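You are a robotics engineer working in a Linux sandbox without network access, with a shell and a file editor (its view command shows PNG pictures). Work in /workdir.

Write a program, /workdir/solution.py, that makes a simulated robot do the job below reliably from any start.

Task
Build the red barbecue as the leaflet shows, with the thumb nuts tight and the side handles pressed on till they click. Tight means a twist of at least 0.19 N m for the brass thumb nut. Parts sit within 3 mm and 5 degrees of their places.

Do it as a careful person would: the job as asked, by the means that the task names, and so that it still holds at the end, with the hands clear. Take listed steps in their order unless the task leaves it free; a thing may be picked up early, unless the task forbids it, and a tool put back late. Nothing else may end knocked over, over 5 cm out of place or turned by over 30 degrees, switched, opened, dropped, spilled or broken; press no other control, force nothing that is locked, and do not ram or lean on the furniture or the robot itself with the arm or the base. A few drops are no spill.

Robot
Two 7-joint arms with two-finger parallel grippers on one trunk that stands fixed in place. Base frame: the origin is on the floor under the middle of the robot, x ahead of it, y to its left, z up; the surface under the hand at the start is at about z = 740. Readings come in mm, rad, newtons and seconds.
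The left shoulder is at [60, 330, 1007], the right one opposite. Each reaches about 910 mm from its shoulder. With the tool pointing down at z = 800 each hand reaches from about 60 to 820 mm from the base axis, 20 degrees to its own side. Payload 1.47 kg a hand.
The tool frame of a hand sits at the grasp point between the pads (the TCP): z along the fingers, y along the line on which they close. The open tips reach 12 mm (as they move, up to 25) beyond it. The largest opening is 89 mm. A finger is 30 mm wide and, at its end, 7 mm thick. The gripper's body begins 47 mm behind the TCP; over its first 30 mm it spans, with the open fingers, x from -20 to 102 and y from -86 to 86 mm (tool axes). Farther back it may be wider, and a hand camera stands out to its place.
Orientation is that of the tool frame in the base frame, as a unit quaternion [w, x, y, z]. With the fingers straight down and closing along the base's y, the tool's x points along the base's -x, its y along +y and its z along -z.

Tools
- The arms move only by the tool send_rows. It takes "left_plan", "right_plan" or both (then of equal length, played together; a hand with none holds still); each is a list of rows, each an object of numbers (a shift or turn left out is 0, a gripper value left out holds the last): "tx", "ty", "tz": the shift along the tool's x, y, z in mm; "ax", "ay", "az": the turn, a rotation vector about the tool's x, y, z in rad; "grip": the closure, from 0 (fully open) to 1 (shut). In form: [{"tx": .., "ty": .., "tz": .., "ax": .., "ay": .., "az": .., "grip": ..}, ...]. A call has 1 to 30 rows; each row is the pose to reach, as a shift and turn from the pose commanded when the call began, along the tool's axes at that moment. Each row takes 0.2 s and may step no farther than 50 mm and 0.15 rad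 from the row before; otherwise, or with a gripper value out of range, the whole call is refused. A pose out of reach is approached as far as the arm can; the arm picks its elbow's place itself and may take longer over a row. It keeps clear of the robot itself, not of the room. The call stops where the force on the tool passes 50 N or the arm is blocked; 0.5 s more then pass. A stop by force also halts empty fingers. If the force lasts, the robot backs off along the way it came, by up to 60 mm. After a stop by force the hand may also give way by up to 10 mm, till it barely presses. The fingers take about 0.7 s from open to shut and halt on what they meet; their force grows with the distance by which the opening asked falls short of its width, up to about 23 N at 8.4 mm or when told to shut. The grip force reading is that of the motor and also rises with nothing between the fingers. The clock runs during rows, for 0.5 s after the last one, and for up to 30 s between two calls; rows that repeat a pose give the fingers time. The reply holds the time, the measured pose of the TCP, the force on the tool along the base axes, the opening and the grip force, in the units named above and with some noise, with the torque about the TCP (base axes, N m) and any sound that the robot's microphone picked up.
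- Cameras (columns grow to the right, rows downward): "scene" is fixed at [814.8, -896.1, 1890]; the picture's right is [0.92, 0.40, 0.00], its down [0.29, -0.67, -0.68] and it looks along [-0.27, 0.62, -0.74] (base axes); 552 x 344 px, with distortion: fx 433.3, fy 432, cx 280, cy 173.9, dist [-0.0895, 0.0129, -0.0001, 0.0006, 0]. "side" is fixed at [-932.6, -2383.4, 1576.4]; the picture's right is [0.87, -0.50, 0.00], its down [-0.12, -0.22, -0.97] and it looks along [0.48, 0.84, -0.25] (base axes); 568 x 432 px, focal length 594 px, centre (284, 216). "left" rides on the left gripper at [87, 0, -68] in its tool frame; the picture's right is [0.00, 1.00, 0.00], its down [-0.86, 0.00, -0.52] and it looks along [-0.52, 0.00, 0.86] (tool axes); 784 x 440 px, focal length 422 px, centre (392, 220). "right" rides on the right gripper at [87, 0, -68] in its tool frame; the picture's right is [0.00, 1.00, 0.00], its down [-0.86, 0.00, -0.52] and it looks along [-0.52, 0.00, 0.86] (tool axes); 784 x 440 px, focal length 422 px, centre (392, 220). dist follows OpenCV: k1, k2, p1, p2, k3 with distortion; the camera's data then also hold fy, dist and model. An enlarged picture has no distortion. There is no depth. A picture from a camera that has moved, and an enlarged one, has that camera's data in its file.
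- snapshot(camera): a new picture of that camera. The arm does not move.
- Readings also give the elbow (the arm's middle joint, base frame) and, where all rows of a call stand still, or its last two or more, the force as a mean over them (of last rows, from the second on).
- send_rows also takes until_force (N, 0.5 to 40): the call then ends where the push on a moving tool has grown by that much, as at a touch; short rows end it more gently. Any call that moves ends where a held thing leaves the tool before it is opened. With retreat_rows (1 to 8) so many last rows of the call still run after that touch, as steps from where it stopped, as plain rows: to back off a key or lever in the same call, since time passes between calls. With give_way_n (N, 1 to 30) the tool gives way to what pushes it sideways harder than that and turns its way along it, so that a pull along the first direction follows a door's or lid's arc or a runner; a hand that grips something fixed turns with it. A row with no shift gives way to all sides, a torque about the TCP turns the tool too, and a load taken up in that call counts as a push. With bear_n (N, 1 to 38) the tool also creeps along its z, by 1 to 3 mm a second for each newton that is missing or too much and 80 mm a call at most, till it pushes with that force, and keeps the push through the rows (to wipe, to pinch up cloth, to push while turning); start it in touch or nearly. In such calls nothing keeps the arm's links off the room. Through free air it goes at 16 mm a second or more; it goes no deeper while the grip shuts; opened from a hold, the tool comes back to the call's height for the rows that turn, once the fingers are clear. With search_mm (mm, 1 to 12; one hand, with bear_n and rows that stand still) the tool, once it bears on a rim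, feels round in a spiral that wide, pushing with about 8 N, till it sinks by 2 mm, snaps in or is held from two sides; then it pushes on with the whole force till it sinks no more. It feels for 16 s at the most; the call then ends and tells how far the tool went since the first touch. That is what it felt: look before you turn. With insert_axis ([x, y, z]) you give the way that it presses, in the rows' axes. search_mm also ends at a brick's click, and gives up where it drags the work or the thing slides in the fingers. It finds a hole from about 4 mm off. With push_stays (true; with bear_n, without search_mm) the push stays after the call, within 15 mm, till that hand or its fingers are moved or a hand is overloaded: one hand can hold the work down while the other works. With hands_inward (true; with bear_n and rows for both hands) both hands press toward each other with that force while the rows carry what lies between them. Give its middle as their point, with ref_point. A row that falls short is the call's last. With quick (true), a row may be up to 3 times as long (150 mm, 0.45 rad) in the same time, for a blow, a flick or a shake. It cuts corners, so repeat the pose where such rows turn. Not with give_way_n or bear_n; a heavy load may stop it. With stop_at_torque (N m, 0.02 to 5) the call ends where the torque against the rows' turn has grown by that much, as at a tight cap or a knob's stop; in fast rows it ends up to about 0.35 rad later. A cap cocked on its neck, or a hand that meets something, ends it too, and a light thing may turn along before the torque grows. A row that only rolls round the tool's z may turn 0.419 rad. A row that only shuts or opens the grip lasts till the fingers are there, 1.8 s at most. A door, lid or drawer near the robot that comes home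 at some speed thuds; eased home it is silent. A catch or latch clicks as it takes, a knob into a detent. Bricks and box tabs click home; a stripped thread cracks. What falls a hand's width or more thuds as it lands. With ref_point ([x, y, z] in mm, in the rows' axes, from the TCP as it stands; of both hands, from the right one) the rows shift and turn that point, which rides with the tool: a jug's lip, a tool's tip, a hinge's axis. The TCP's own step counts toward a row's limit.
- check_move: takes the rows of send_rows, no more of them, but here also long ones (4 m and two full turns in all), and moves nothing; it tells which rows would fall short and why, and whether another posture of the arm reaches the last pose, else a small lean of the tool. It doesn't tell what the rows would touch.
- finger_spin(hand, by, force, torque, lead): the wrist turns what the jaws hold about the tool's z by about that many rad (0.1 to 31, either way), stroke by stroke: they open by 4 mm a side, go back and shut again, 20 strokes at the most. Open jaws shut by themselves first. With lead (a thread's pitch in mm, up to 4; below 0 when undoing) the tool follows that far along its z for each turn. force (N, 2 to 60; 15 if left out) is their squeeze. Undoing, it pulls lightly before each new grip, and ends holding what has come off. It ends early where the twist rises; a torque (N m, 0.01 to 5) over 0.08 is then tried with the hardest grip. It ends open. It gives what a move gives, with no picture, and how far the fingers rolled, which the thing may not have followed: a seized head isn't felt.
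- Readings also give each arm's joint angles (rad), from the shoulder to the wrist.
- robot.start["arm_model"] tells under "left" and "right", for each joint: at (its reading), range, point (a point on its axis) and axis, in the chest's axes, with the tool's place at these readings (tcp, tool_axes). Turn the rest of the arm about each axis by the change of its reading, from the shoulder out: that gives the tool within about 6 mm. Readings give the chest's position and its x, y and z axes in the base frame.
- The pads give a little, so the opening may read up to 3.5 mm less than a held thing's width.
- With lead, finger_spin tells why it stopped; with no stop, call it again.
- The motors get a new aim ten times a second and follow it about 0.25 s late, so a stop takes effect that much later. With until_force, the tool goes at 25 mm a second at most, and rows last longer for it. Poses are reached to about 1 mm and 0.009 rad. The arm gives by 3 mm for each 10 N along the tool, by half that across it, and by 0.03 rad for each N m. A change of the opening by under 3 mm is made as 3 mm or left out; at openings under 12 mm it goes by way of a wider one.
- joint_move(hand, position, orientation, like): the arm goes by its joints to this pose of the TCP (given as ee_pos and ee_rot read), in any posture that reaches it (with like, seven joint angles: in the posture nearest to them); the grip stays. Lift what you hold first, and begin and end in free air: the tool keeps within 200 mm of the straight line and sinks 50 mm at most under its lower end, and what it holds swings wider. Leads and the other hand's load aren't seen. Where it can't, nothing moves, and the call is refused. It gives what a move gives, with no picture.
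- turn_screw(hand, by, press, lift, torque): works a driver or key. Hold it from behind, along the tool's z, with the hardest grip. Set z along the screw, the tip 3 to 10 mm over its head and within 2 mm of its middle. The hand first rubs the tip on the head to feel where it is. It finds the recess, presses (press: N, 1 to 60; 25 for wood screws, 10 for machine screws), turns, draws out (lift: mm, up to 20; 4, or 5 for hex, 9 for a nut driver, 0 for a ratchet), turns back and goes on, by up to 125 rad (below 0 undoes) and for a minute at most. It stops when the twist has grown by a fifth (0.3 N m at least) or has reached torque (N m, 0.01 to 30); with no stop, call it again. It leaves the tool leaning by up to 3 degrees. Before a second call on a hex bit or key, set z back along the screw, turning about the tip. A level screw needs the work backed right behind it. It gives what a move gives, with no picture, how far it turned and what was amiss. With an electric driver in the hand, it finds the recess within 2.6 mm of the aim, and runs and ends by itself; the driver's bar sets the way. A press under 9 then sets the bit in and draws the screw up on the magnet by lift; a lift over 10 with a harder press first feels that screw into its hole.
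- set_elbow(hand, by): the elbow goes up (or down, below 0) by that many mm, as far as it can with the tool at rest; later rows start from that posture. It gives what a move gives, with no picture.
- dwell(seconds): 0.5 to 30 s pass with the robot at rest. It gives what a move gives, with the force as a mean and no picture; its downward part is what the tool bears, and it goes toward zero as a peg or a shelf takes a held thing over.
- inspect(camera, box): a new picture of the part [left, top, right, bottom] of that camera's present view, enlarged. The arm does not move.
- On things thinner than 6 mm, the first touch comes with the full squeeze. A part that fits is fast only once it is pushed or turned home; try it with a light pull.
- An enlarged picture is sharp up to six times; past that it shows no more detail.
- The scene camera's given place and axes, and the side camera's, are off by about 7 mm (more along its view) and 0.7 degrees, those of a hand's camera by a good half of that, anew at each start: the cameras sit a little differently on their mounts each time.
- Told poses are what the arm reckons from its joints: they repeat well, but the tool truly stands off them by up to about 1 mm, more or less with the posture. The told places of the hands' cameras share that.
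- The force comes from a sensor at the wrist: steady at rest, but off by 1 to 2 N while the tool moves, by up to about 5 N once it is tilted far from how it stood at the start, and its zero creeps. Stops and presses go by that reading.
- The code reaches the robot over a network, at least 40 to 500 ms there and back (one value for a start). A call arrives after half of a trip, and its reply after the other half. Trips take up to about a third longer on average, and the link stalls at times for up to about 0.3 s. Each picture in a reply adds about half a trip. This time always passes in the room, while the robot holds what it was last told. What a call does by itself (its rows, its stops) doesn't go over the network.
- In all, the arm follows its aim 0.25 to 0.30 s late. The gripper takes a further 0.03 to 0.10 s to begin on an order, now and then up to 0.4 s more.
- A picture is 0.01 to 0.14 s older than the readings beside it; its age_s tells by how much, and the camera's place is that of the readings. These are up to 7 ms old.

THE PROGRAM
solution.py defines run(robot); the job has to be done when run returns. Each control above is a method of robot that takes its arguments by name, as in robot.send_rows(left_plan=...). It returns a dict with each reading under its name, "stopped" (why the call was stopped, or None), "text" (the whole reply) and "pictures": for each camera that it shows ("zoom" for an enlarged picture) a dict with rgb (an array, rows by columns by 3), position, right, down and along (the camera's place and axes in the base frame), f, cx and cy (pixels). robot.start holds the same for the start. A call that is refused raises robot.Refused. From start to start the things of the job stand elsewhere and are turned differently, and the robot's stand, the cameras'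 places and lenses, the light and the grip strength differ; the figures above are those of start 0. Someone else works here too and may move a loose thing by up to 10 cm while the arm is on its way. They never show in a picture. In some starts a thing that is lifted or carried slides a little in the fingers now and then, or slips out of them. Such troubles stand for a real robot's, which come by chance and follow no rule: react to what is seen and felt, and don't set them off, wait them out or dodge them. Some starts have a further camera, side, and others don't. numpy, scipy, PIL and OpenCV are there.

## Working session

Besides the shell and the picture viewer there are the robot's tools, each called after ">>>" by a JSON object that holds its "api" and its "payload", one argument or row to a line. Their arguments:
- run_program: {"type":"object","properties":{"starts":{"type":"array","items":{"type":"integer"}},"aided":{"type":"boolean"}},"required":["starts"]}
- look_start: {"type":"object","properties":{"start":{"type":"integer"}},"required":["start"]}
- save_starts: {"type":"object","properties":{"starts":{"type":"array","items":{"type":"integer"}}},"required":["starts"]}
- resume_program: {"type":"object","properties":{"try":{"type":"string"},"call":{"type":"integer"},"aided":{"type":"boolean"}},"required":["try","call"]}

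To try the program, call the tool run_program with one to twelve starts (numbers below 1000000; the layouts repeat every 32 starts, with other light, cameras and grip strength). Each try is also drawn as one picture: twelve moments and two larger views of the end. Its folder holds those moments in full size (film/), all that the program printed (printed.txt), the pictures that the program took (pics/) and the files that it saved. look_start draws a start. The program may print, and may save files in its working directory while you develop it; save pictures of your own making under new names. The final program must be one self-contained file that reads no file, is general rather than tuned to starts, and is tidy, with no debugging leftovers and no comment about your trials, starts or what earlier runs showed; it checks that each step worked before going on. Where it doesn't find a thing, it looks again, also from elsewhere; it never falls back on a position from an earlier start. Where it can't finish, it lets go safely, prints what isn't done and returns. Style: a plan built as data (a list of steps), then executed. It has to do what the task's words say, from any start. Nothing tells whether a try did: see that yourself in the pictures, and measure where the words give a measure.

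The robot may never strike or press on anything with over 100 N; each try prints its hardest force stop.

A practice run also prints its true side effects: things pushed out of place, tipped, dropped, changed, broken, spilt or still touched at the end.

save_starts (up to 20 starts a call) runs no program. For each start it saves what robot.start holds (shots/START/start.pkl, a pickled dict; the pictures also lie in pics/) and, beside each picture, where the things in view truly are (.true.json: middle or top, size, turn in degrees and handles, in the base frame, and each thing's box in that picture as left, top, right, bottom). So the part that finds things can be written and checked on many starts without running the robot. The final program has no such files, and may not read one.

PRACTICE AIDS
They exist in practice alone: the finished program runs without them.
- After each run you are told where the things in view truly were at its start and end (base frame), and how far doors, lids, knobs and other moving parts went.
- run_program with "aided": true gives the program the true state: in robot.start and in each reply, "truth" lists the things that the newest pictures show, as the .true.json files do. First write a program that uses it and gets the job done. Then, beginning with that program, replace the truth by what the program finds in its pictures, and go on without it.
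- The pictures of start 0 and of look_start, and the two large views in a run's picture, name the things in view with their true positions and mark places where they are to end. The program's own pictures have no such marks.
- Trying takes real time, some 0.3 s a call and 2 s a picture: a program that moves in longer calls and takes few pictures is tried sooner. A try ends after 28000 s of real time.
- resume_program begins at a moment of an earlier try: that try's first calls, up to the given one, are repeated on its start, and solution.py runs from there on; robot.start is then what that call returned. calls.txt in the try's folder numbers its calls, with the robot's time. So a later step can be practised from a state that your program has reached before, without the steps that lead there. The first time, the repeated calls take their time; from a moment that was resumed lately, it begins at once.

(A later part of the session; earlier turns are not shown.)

```bash
cd /workdir && cat src/70_planner.py
```

```text
# ---------------------------------------------------------------------------------------------
# Choosing hands and holds
# ---------------------------------------------------------------------------------------------

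PLAY = 6.0          # how much wider than a part the fingers open, at the least
MOST_COST = 7.0
STAND_BACK = flat(0, 0, -190)


@functools.cache
def holds_of(kind):
    """The costs and the tool poses, in the part's frame, of the ways to hold it; the cheapest first."""
    tip, holds = fingertip(kind.width), []
    pad = np.array([(x, 0, tip - z) for x in range(-15, 16) for z in range(43)])
    for heading, (rank, along) in itertools.product((0, np.pi)[:1 + (kind.turns == 1)], enumerate(kind.holds)):
        cost = 0.15 * rank + 0.05 * heading
        for lean in np.arange(-15, 16) * 0.1:
            tool = pointing_down((0, 0, 0), heading, lean)
            points = carry(tool, pad)
            lift = kind.sides[0] - points[:, 2].min()
            touch = points[points[:, 2] + lift <= kind.sides[1]].mean(0)
            holds.append((cost + 1.2 * abs(lean), flat(along - touch[0], 0, lift) @ tool))
        for lean, share, side in itertools.product(np.arange(-31, 32) * 0.1, (0.25, 0.75), (0, -11, 11)):
            if not kind.turns or (abs(lean) < 1.2 and not rank):
                spot = (along, 0, np.interp(share, (0, 1), kind.sides))
                holds.append((cost + 1.5 + 0.4 * abs(lean) + 0.03 * abs(side),
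                              pointing_down(spot, heading, lean) @ flat(side, 0, 4 - tip)))
    if kind is BURNER:
        holds += [(cost + 1.0 + abs(roll), rolled(kind, roll) @ hold) for cost, hold in holds[::5] if cost < 0.8
                  for roll in (-0.6, -0.3, 0.3, 0.6)]
    return sorted(holds, key=lambda hold: hold[0])


def rolled(kind, angle):
    """The turn of a part about its length."""
    return pose(kind.model.middle, (angle, 0, 0)) @ pose(-kind.model.middle)


@functools.cache
def passing_holds_of(kind):
    """The same for a part that lies on its side or its back; they leave room for the other hand."""
    size, holds = kind.model.high - kind.model.low, []
    rolls = 12 if kind is BURNER else 4 if abs(size[2] - kind.width) < 2.5 else 2 if kind.turns else 1
    lengthwise = pose(kind.model.middle, (0, 0 if kind.turns else np.pi / 2, 0))
    for roll, skew, heading, lean, along, shallow in itertools.product(
            np.arange(rolls) * 2 * np.pi / rolls, (0, -0.13, 0.13)[:1 + 2 * (kind is TENT)], (0, np.pi), (0, 0.4, 0.8),
            (-45, -30, -15, 15, 30, 45), (0, 3, 13)[:2 + (kind is TENT)]):
        if abs(along) < size.max() / 2 - 10:
            depth = min(size[2], kind.width) / 2 - 2 - shallow - 15 * np.sin(lean)
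            tool = pointing_down((along, 0, -depth), heading, lean) @ flat(0, 0, -fingertip(kind.width))
            holds.append((abs(along) / 50 + 1.2 * lean + shallow / 10, lengthwise @ pose(turn=(roll + skew, 0, 0)) @ tool))
    return holds


@functools.cache
def presses_of(kind):
    """The costs and the tool poses, in the part's frame, that have the shut fingertips on the middle of its top."""
    top, presses = np.r_[kind.model.middle[:2], kind.model.high[2]], []
    for lean, heading in itertools.product((0, 0.25, -0.25, 0.5, -0.5, 0.75, 1.0), HEADINGS):
        tool = pointing_down((0, 0, 0), heading, lean)
        corners = carry(tool, gripper_model(0, False).corners)
        presses.append((0.6 * abs(lean), pose(top - corners[corners[:, 2] < corners[:, 2].min() + 0.5].mean(0)) @ tool))
    return presses


@functools.cache
def spins(count):
    return np.array([flat(0, 0, 0, 2 * np.pi * index / count) for index in range(count)])


def alike(kind, place):
    """The poses in which a part looks the same as at this one."""
    return place @ spins(kind.turns or 24)


def nearest_alike(part, place):
    """The pose nearest to the part's own in which it looks the same as at this one."""
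    turn = yaw_of(inverse(place) @ part.pose)
    return place @ flat(0, 0, 0, turn - wrap(turn, 2 * np.pi / part.kind.turns) if part.kind.turns else turn)


@dataclass
class Way:
    """How a hand moves a part from one pose to another."""
    cost: float
    part: Part = None
    hand: str = None
    hold: np.ndarray = None
    start: np.ndarray = None
    end: np.ndarray = None
    dragged: bool = False
    first: "Way" = None     # the other hand's, if that passes the part on


class Planner(Surveyor):
    """Works out which hand takes which part, and how."""

    def __init__(self, robot):
        super().__init__(robot)
        self.misses = []        # tool poses at which the fingers failed to take a part

    def gap(self, part, tool, opening):
        """The room round the gripper on its way to this pose, up to 8 mm; open, it comes from above, shut from behind."""
        gripper, obstacles = Thing(gripper_model(round(opening), True), tool), self.obstacles(part)
        gap = 8.0
        for height in (0, 14, 40):
            before = raised(tool, height) if opening else tool @ flat(0, 0, -height)
            gap = clearance(gripper.at(before), obstacles, gap) if gap > 0 else gap
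        return gap

    def effort(self, hand, part, tool, opening, limit):
        """The cost of working on the part with the tool at this pose; inf if that can't be done within the limit."""
        joints, strain = best_posture(hand, tool)
        extra = max(-SIDE[hand] * tool[1, 3], 0) / 500 + 1.5 * sum(
            np.dot(apart(tool, miss), (1, 50)) < 12 for miss in self.misses)
        if strain + extra >= limit:
            return np.inf
        above, strain_above = best_posture(hand, raised(tool, 90), joints, 0.1)
        if (above is None or self.limb_room(hand, joints, 15) < 15
                or self.elbow_room(hand, raised(tool, 90), above, [ASIDE[OTHER[hand]]]) < ELBOW_ROOM):
            return np.inf
        gap = self.gap(part, tool, opening)
        return max(strain, strain_above) + 0.02 * (8 - gap) ** 2 + extra if gap > 0.5 else np.inf

    def stance(self, hand, part, place, hold):
        """The least cost of holding the part at this place, and its pose for that."""
        kind = part.kind
        on_stud = kind is NUT and place[2, 3] > TABLE_Z + BURNER_SEAT and tilt_of(place) < 0.01
        places = alike(kind, place)[::12 if on_stud else 1]
        tools = places @ hold
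        lowest = (tools[:, 2, :3] @ gripper_model(round(kind.width), True).corners.T).min(1) + tools[:, 2, 3]
        handy = ((tools[:, 2, 2] < 0.1) & (np.abs(tools[:, 2, 1]) < 0.6) & (lowest > TABLE_Z + 0.8)
                 & (np.linalg.norm(tools[:, :3, 3] - WRIST_TO_TCP[2] * tools[:, :3, 2] - SHOULDER[hand], axis=1) < 730))
        best = (np.inf, None)
        for turned in sorted(places[handy], key=lambda turned: best_posture(hand, turned @ hold)[1]):
            cost = self.effort(hand, part, turned @ hold, kind.width + PLAY, best[0])
            best = (cost, turned) if cost < best[0] else best
        return best

    def best_way(self, parts, goal, memo, turners=(), limit=MOST_COST):
        """The cheapest way to move one of the parts, rather an early one, to the goal.

        If hands are named that are to turn it there, one of these takes it, with little lean.
        """
        def stance(part, place):
            key = (hand, id(part), id(hold), place.tobytes())
            if key not in memo:
                memo[key] = self.stance(hand, part, place, hold)
            return memo[key]

        best = Way(limit)
        for (cost, hold), hand in itertools.product(holds_of(parts[0].kind)[:7 if turners else None], turners or HANDS):
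            for rank, part in enumerate(parts):
                spent = cost + 0.4 * rank
                if spent < best.cost:
                    taking, start = stance(part, part.pose)
                    if spent + taking < best.cost:
                        setting, end = stance(part, goal)
                        if spent + taking + setting < best.cost:
                            best = Way(spent + taking + setting, part, hand, hold, start, end)
        return best

    def free_spots(self, part, tilt=0.0):
        """Poses on the table with room round them, those handy for both hands first."""
        spots = carry(self.table.pose, area((0, 0), TABLE.high[:2] - 60, 0, 25))
        far = np.max([np.linalg.norm(spots - SHOULDER[hand], axis=1) for hand in HANDS], axis=0)
        yaws = np.arange(4 if tilt else 1 + (part.kind.turns > 0)) * np.pi / 2
        taken, obstacles, room = [], self.obstacles(part), 45 if tilt else 22
        for spot in spots[np.argsort(far)]:
            if all(np.linalg.norm(spot - other) > 60 for other in taken):
                places = [on_table(part, flat(*spot, yaw) @ pose(turn=(0, tilt, 0)) @ pose(-part.model.middle)) for yaw in yaws]
                places = [place for place in places if all(
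                    clearance(part.at(raised(place, height)), obstacles, room) >= room for height in (0, 40, 80))]
                taken += [spot] * bool(places)
                yield from places

    def halting_way(self, parts, goal, turners, halts, memo, limit):
        """The way to a halt from which the part can be taken on to the goal."""
        best = Way(limit)
        for part in parts:
            for halt in itertools.chain(halts, itertools.islice(self.free_spots(part), 8)):
                first = self.best_way([part], halt, memo, limit=best.cost - 1.2)
                if first.part:
                    start, part.pose = part.pose, halt
                    first.cost += 1.2 + self.best_way([part], goal, memo, turners, best.cost - 1.2 - first.cost).cost
                    part.pose = start
                    best = first if first.cost < best.cost - 0.01 else best
        return best

    def slides_of(self, part):
        """The lengths and the ends of the straight ways over the table that are free for a part, the shortest first."""
        obstacles, slides = self.obstacles(part), []
        for heading in np.arange(24) * np.pi / 12 + yaw_of(self.table.pose):
            for length in np.arange(15, 260, 15):
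                moved = part.at(pose((length * np.cos(heading), length * np.sin(heading), 0)) @ part.pose)
                if not self.over_table(moved.middle(), 35) or clearance(moved, obstacles, 4) < 4:
                    break
                slides.append((length, moved.pose))
        return sorted(slides, key=lambda slide: slide[0])

    def dragging_way(self, part):
        """The way to drag a part, with the fingertips on its top, to where it is easy to take."""
        def ease(place, limit):
            return min([limit] + [cost + self.stance(hand, part, place, hold)[0] for cost, hold in plain for hand in HANDS])

        plain = [(cost, hold) for cost, hold in holds_of(part.kind) if cost < 1][::9]
        best = Way(ease(part.pose, MOST_COST) - 1.0)
        for length, end in self.slides_of(part):
            spent = length / 120 + (ease(end, best.cost) if length / 120 < best.cost else 0)
            for (cost, press), hand in itertools.product(presses_of(part.kind), HANDS):
                worst, limit = 0, (best.cost - spent) * 3 - cost
                for share in np.linspace(0, 1, length // 40 + 2):
                    if worst < limit:
                        worst = max(worst, self.effort(hand, part, between(part.pose, end, share) @ press, 0, limit))
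                if worst < limit:
                    best = Way(spent + (cost + worst) / 3, part, hand, press, part.pose, end, True)
        return best

    def righting_way(self, part, limit):
        """The way to turn a round part so far that it falls from its head on its side, or from its side on its foot."""
        best, memo, start = Way(limit), {}, part.pose
        for halt in itertools.islice(self.free_spots(part, 1.83 if tilt_of(start) > 2.2 else 0.26), 32):
            way = self.best_way([part], halt, memo, limit=min(best.cost, MOST_COST))
            if way.part and tilt_of(start) > 2.2:
                part.pose = on_table(part, halt @ pose(turn=(0, np.pi / 2 - 1.83, 0)))
                way.cost += self.righting_way(part, best.cost - way.cost).cost
                part.pose = start
            best = way if way.part and way.cost < best.cost - 0.01 else best
            if best.part and best.cost < (8 if tilt_of(start) > 2.2 else 4):
                break
        return best

    def meeting(self, part, holds):
        """The cost and the part's pose of the easiest meeting of the two hands with these holds."""
        grippers = [Thing(gripper_model(round(part.kind.width + 2 * PLAY), True), hold) for hold in holds.values()]
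        best = (np.inf, None)
        if all(clearance(one.at(one.pose @ flat(0, 0, -back)), [other], 5) >= 5
               for one, other in (grippers, grippers[::-1]) for back in (0, 20, 40)):
            for turn, y in itertools.product(Rotation.random(200, random_state=0).as_rotvec(), (0, -130, 130)):
                place, cost, limbs = pose((450, y, TABLE_Z + 270), turn) @ pose(-part.model.middle), 0, []
                for hand, back in itertools.product(HANDS, (np.eye(4), STAND_BACK)):
                    tool = place @ holds[hand] @ back
                    joints, strain = best_posture(hand, tool) if cost < best[0] and tool[2, 2] < 0.3 else (None, np.inf)
                    cost += strain / 2 if joints is not None and self.room(hand, tool, joints, 45) >= 45 else np.inf
                    limbs += [limb_points(hand, joints)] if cost < best[0] else []
                if cost < best[0] and cdist(np.vstack(limbs[:2]), np.vstack(limbs[2:])).min() > 2 * LIMB_RADIUS + ELBOW_ROOM:
                    best = (cost, place)
        return best

    def passing_way(self, part, goal):
        """The way to the goal, or else to the table, for a part that one hand has to pass to the other."""
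        def options(hand, holds, place):
            found = ((cost, hold, *self.stance(hand, part, place, hold)) for cost, hold in holds)
            return [(cost + more, hold, at) for cost, hold, more, at in found if at is not None]

        plain = [(cost, hold) for cost, hold in holds_of(part.kind) if cost < 1.5][::3]
        picks = {hand: options(hand, passing_holds_of(part.kind), part.pose) for hand in HANDS}
        for end in itertools.chain([goal], itertools.islice(self.free_spots(part), 2 * (part.kind is not POST))):
            ways = [Way(cost + more, part, OTHER[giver], spin @ hold, None, at @ inverse(spin), first=Way(cost, part, giver, pick, start))
                    for giver in HANDS if picks[giver] for more, hold, at in options(OTHER[giver], plain, end)
                    for cost, pick, start in picks[giver] for spin in spins(part.kind.turns or 4)]
            for way in sorted(ways, key=lambda way: way.cost)[:400]:
                cost, way.first.end = self.meeting(part, {way.hand: way.hold, way.first.hand: way.first.hold})
                if cost < 3:
                    return way
        return Way(np.inf)

    def next_way(self, parts, goal, turners, halts):
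        """The way to the goal, or else one that makes that easier."""
        memo = {}
        best = self.best_way(parts, goal, memo, turners)
        if best.cost > 2.0 and parts[0].kind is not POST:
            way = self.halting_way(parts, goal, turners, halts, memo, best.cost)
            best = way if way.part else best
        for part in parts:
            lying = part.pose[2, 3] < TABLE_Z + 3 and tilt_of(part.pose) < 0.1
            if lying and best.cost > 3.5 and not best.dragged:
                way = self.dragging_way(part)
                best = way if way.part else best
            if not best.part and tilt_of(part.pose) > 0.2:
                best = self.righting_way(part, 2 * MOST_COST) if part.kind in (NUT, CUP) else self.passing_way(part, goal)
        if not best.part:
            raise Trouble(f"no hand can take a {parts[0].kind.name} to its place")
        return best
```

```bash
cd /workdir && cat src/80_fitter.py
```

```text
# ---------------------------------------------------------------------------------------------
# Taking and setting parts
# ---------------------------------------------------------------------------------------------

TOLERANCE = 2.8


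def misfit(part, seat, standoff=0.0):
    """How far the part is from its seat, or from the stretch of this length above it; a turn counts too."""
    seat = nearest_alike(part, seat)
    ends = np.array([part.model.low, part.model.high]) * (part.kind.turns > 0, 0, 0)
    shifts = carry(part.pose, ends) - carry(seat, ends)
    shifts[:, 2] = (shifts[:, 2] - shifts[:, 2].clip(0, standoff)) * min(1, 12 / part.kind.lead)
    return max(np.linalg.norm(shifts, axis=1).max(), 35 * apart(part.pose, seat)[1])


def hover_height(part, place):
    """How high over its seat a part is clear of the firebox."""
    return max(TABLE_Z + FIREBOX.high[2] + 20 - place[2, 3], part.kind.lead + 20)


class Handler(Planner):
    """Moves parts."""

    def __init__(self, robot):
        super().__init__(robot)
        self.part = None        # the part that is being worked on
        self.source = None      # where a part was last taken from
        self.lookout = None     # the watching hand's pose, what it has to see, and its view before the part came

    def load(self, hand):
        """The part in the hand, with its pose brought up to date."""
        part, in_hand = self.held[hand]
        part.pose = self.tool(hand) @ in_hand
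        return part

    def tool_for(self, hand, place, height=0.0):
        """The tool pose that has the part in the hand so high over this place."""
        return raised(place, height) @ inverse(self.held[hand][1])

    def go(self, hand, *waypoints, **options):
        stop = self.move(hand, *waypoints, **options)
        if stop:
            raise Trouble(f"the {hand} hand was stopped: {stop}")

    def over(self, part, tool, height):
        """The tool pose, raised until the fingertips are so high over the part."""
        tips = carry(tool, gripper_model(round(part.kind.width), False).corners)
        return raised(tool, part.probes()[:, 2].max() - tips[:, 2].min() + height)

    def hover(self, hand, part, hold, opening):
        """Goes to above a hold on a resting part, and looks where exactly the part is."""
        self.grip(hand, opening)
        self.travel(hand, self.over(part, part.pose @ hold, 30 + 0.5 * max(part.radius() - 60, 0)))
        seen = locate(part, [self.snap(hand)], self.things(part), *LYING, pose(part.middle()))
        if not seen.convinces():
            raise Trouble(f"the {part.kind.name} isn't where it was")
        part.pose = seen.pose

    def take(self, way):
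        hand, part, kind = way.hand, way.part, way.part.kind
        part.pose = self.source = way.start
        self.hover(hand, part, way.hold, kind.width + PLAY + 4)
        tool = part.pose @ way.hold
        self.misses.append(tool)
        if self.gap(part, tool, kind.width + PLAY + 4) < 1:
            self.grip(hand, kind.width + PLAY)
        self.go(hand, self.over(part, tool, 10))
        if self.move(hand, tool, step=4.0, until_force=6):
            if apart(self.tool(hand), tool)[0] > 3:
                raise Trouble(f"the fingers met something on their way round the {kind.name}")
            self.go(hand, raised(self.aim[hand], 1.5))
        self.grip(hand, 0)
        if not self.grips(hand, kind):
            raise Trouble(f"the fingers didn't close on the {kind.name}")
        self.held[hand] = (part, inverse(self.aim[hand]) @ part.pose)
        if not self.lift(hand, max(20, kind.lead + 5)):
            raise Trouble(f"the {kind.name} doesn't come up")
        self.misses.pop()

    def lift(self, hand, height):
        """Lifts the part in the hand, or lets go of it if it is held back; tells whether it came up."""
        kind = self.load(hand).kind
        stop = self.move(hand, raised(self.aim[hand], height), step=5.0, until_force=18 if kind is GRATE else 10)
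        if stop and stop != "out of reach" and self.grips(hand, kind):
            self.let_go(hand)
        return hand in self.held and self.grips(hand, kind)

    def hand_over(self, way):
        """Has one hand pick a part up as it lies, and the other take it from there."""
        giver, hand, part = way.first.hand, way.hand, way.part
        self.take(way.first)
        self.travel(giver, self.tool_for(giver, way.first.end))
        self.grip(hand, part.kind.width + 2 * PLAY)
        tool = self.load(giver).pose @ way.hold
        if not any(all(self.follow(hand, goal) for goal in (*detour, tool @ STAND_BACK)) for detour in ((), (HOME[hand],))):
            raise Trouble(f"the {hand} arm has no clear way to the other")
        self.go(hand, tool @ flat(0, 0, -45))
        seen = locate(part, [self.snap(hand)], [], *PASSED, part.pose @ pose(part.model.middle))
        if not (seen.convinces() and self.grips(giver, part.kind)):
            self.go(hand, tool @ STAND_BACK)
            raise Trouble(f"the {part.kind.name} isn't held out as it should be")
        self.held[giver], tool = (part, inverse(self.tool(giver)) @ seen.pose), seen.pose @ way.hold
        if not self.move(hand, tool @ flat(0, 0, -30), tool, step=4.0, until_force=6):
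            self.grip(hand, 0)
        passed = self.grips(hand, part.kind)
        if passed:
            self.held[hand] = (part, inverse(self.aim[hand]) @ seen.pose)
            self.let_go(giver)
        self.go(giver if passed else hand, self.aim[giver if passed else hand] @ STAND_BACK, step=20.0)
        if not passed:
            raise Trouble(f"the fingers didn't close on the {part.kind.name}")

    def grips(self, hand, kind):
        return -4.5 < self.opening(hand) - kind.width < 2

    def let_go(self, hand):
        part = self.load(hand)
        self.grip(hand, part.kind.width + PLAY)
        del self.held[hand]

    def rise_from(self, hand, part):
        stop = self.move(hand, self.over(part, self.aim[hand], 30), step=10.0)
        if stop and stop != "out of reach":
            raise Trouble(f"the {hand} hand was stopped: {stop}")

    def touch_top(self, hand, part, press):
        """Sets the shut fingertips on a part's top."""
        self.hover(hand, part, press @ flat(0, 0, -40), 0)
        tool = part.pose @ press
        self.misses.append(tool)
        self.go(hand, tool @ flat(0, 0, -40), tool @ flat(0, 0, -8), step=5.0, until_force=8)
        if not self.move(hand, tool @ flat(0, 0, 12), step=1.2, until_force=4):
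            raise Trouble(f"the fingertips didn't meet the {part.kind.name}")

    def leave_top(self, hand):
        clear = raised(self.aim[hand], 14)
        self.go(hand, clear, clear @ flat(0, 0, -30), step=10.0)

    def drag(self, way):
        """Slides a part over the table."""
        self.touch_top(way.hand, way.part, way.hold)
        pressing, slide = raised(self.aim[way.hand], -3.5), way.end @ inverse(way.start)
        self.go(way.hand, pressing, slide @ pressing, step=6.0)
        self.leave_top(way.hand)
        way.part.pose = slide @ way.part.pose

    def put_down(self, hand, place):
        """Sets the part in the hand on the table."""
        part = self.held[hand][0]
        self.travel(hand, self.tool_for(hand, place, 30))
        if not self.move(hand, self.tool_for(hand, place, -40), step=2.5, until_force=4):
            raise Trouble(f"the {part.kind.name} didn't come to rest on the table")
        self.let_go(hand)
        self.rise_from(hand, part)
        part.pose = on_table(part, part.pose)

    def post_lookout(self, way):
        """Takes the other hand to where its camera will tell most about the part at the end of the way."""
        hand, other, tool = way.hand, OTHER[way.hand], way.end @ way.hold
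        part, blockers = way.part.at(way.end), self.things(way.part)
        gripper = Thing(gripper_model(round(way.part.kind.width), True), tool)
        frame, hover = pose(part.middle()), hover_height(way.part, way.end)
        lever = np.array([1, 1, 1, part.radius(), part.radius(), part.radius() * (way.part.kind.turns > 0) + 1e-3])

        def knowledge(sight):
            points, tangents = visible_edges(part, sight, blockers, 60)
            motion = sight.motion(points, tangents, frame)[2] / sight.scale(points) / lever if len(points) else np.zeros((1, 6))
            return motion.T @ motion

        fingers = Thing(gripper_model(round(way.part.kind.width), False), tool)
        known = knowledge(Sight(tool @ CAMERA_IN_TOOL, [fingers])) + 0.1 * np.eye(6)

        def fault(sight):
            seen = knowledge(Sight(sight.camera, [sight.grippers[0], gripper]))
            doubt = np.sqrt(np.diag(np.linalg.inv(known + seen))[:6 if way.part.kind.turns else 5].sum())
            return 3 * doubt + np.linalg.norm(sight.camera[:3, 3] - frame[:3, 3]) / 500

        stance, _ = self.viewpoint(other, part.middle() + UP * hover / 3, (300 + part.radius() / 2, 480), fault,
                                   other_poses=[tool, raised(tool, hover), raised(tool, hover + 50)])
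        self.lookout = None
        if stance is not None:
            self.travel(other, stance)
            zone = surroundings(np.vstack([part.probes(), part.probes() + UP * hover]), 40)
            self.lookout = (stance, zone, self.snap(other, zone))

    def measure(self, hand, part, doubt, frame):
        """Finds a part at the firebox, near this hand, in the pictures of both hands."""
        views = [self.snap(hand)]
        if self.lookout and self.follow(OTHER[hand], self.lookout[0]):
            views.append(self.snap(OTHER[hand], self.lookout[1]))
        if not self.register(views, True):
            raise Trouble("the firebox isn't where it was")
        for view in views[1:]:
            view.before = self.lookout[2]
        seen = locate(part, views, self.things(part), *doubt, frame)
        if not seen.convinces():
            raise Trouble(f"the {part.kind.name} isn't where it should be")
        part.pose = seen.pose

    def measure_load(self, hand, doubt):
        part = self.load(hand)
        if not self.grips(hand, part.kind):
            raise Trouble(f"the {part.kind.name} isn't in the fingers any more")
        self.measure(hand, part, doubt, self.tool(hand) @ flat(0, 0, 15))
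        self.held[hand] = (part, inverse(self.tool(hand)) @ part.pose)

    def height_over(self, hand, place):
        return (self.load(hand).middle() - self.load(hand).at(place).middle())[2]

    def push(self, hand, force, rows, **options):
        """Bears straight down with this force."""
        self.send(hand, [self.aim[hand]] * rows, bear_n=force, insert_axis=(-self.aim[hand][2, :3]).tolist(), **options)

    def seat(self, hand, seat, standoff):
        """Lines the part in the hand up by sight, and lowers it to no more than the standoff over a seat in the firebox."""
        part, place = self.load(hand), self.firebox.pose @ seat
        self.travel(hand, self.tool_for(hand, place, hover_height(part, place)))
        self.measure_load(hand, IN_HAND)
        self.misses.append(self.tool_for(hand, place))
        for attempt in range(4):
            place = nearest_alike(part, self.firebox.pose @ seat)
            if self.gap(part, self.tool_for(hand, place), part.kind.width) < -1.5:
                break
            entry = part.kind.lead + 4
            self.go(hand, self.tool_for(hand, place, max(self.height_over(hand, place), entry)), step=10.0)
            if not self.move(hand, self.tool_for(hand, place, entry), step=5.0, until_force=8):
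                self.move(hand, self.tool_for(hand, place, -8), step=1.2, until_force=7)
            if attempt and standoff + 1.5 < self.height_over(hand, place) < entry:
                self.push(hand, 9.0, 2, search_mm=3)
            self.measure_load(hand, SETTLED)
            if misfit(part, self.firebox.pose @ seat, standoff) < TOLERANCE:
                self.misses.pop()
                return
            self.go(hand, raised(self.aim[hand], max(entry - self.height_over(hand, place), 5)), step=4.0, until_force=18)
        raise Trouble(f"the {part.kind.name} doesn't go into its seat")


# ---------------------------------------------------------------------------------------------
# Fastening parts
# ---------------------------------------------------------------------------------------------

NUT_TORQUE = 0.2
NUT_OPENING = 29.0


@dataclass
class Stroke:
    """A turn of the nut that keeps the fingers clear of the tent brackets and the burner."""
    angle: float        # to either side
    rows: int
    offset: float       # of the fingers' middle from the stud, towards the knobs
    height: float       # of the fingertips over the table

    def poses(self, axis, heading, lean):
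        """The tool poses of the stroke about this axis on the table."""
        tips = (-self.offset, 0, self.height + 15 * np.sin(lean))
        tool = pointing_down(tips, heading, lean * np.cos(heading)) @ flat(0, 0, -fingertip(NUT.width))
        return [axis @ flat(0, 0, 0, angle) @ tool for angle in np.linspace(self.angle, -self.angle, self.rows + 1)]


RUNNING, TESTING, TIGHTENING = Stroke(0.42, 6, 8.5, 69.5), Stroke(0.3, 12, 6.0, 67.0), Stroke(0.3, 5, 6.0, 67.0)


def least_lean(hand, axis):
    """How far the hand has to lean to reach a nut on this axis."""
    for lean in np.arange(7) * 0.05:
        if all(best_posture(hand, tool)[1] < 0.8 for tool in RUNNING.poses(axis, 0.0, lean)[::3]):
            return lean
    return np.inf


class Fastener(Handler):
    """Turns the nuts and presses the handles."""

    def stud_under(self, place):
        return flat(*place[:2, 3], TABLE_Z, yaw_of(self.firebox.pose))

    def turners(self, place):
        """The hands that can best turn a nut at this place."""
        leans = {hand: least_lean(hand, self.stud_under(place)) for hand in HANDS}
        return tuple(hand for hand in HANDS if leans[hand] <= min(leans.values()))

    def start_thread(self, hand):
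        """Turns the nut in the hand into its thread, until it holds against a light pull."""
        axis = self.stud_under(self.load(hand).pose)
        pressing = raised(self.aim[hand], -1.2)

        def turned(angle):
            return axis @ flat(0, 0, 0, angle) @ inverse(axis) @ pressing

        for angle in (0.2, 0.3, 0.3):
            self.go(hand, turned(angle), turned(-angle), step=2.0, turn=0.1)
            if self.move(hand, raised(turned(-angle), 6), step=0.6, until_force=3):
                return
            self.go(hand, raised(turned(angle), 6))
        raise Trouble("the thumb nut doesn't take the thread")

    def stroke_poses(self, hand, axis, stroke):
        return stroke.poses(axis, 0.0 if self.aim[hand][:3, 0] @ axis[:3, 0] > 0 else np.pi, least_lean(hand, axis))

    def strokes(self, hand, axis, stroke, count, **options):
        """Turns the nut on this axis with so many strokes; tells whether its twist stopped them."""
        forth = self.stroke_poses(hand, axis, stroke)
        if not np.allclose(self.aim[hand], forth[0]):
            self.go(hand, forth[0], step=4.0)
        stop = self.send(hand, (forth + forth[::-1]) * count, np.repeat([0, NUT_OPENING] * count, len(forth)), **options)
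        if stop:
            self.grip(hand, NUT_OPENING)
        if stop and "torque" not in stop:
            raise Trouble(f"turning the nut was stopped: {stop}")
        return bool(stop)

    def screw(self, hand, part):
        """Runs the nut between the open fingers down its stud and tightens it."""
        axis = self.stud_under(part.pose)
        running = TIGHTENING if least_lean(hand, axis) else RUNNING
        for _ in range(int(13 / running.angle)):
            if (self.strokes(hand, axis, running, 2, stop_at_torque=NUT_TORQUE)
                    and self.strokes(hand, axis, TESTING, 1, stop_at_torque=NUT_TORQUE)):
                self.strokes(hand, axis, TIGHTENING, 2)
                self.go(hand, self.stroke_poses(hand, axis, TESTING)[TESTING.rows // 2])
                part.fastened = True
                return
        raise Trouble("the nut doesn't come tight")

    def reach_round(self, part):
        """Puts the open fingers of a hand round a nut on its stud; tells which hand."""
        axis, hand = self.stud_under(part.pose), self.turners(part.pose)[0]
        tool = TESTING.poses(axis, 0.0, least_lean(hand, axis))[TESTING.rows // 2]
        self.travel(hand, self.over(part, tool, 30))
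        self.grip(hand, NUT_OPENING)
        self.go(hand, tool, step=4.0, until_force=6)
        return hand

    def click(self, hand, part, forces):
        """Pushes the part down with these forces in turn until it clicks."""
        for force in forces:
            if not part.fastened:
                self.push(hand, force, 6)
                part.fastened = "snap" in self.heard or "click" in self.heard

    def press(self, part):
        """Presses a part home that rests on its pegs."""
        _, hand, press = min(((cost + self.effort(hand, part, part.pose @ press, 0, MOST_COST), hand, press)
                              for cost, press in presses_of(part.kind) for hand in HANDS), key=lambda choice: choice[0])
        self.touch_top(hand, part, press)
        self.click(hand, part, (20.0, 34.0))
        part.fastened = True
        self.leave_top(hand)
        return hand
```

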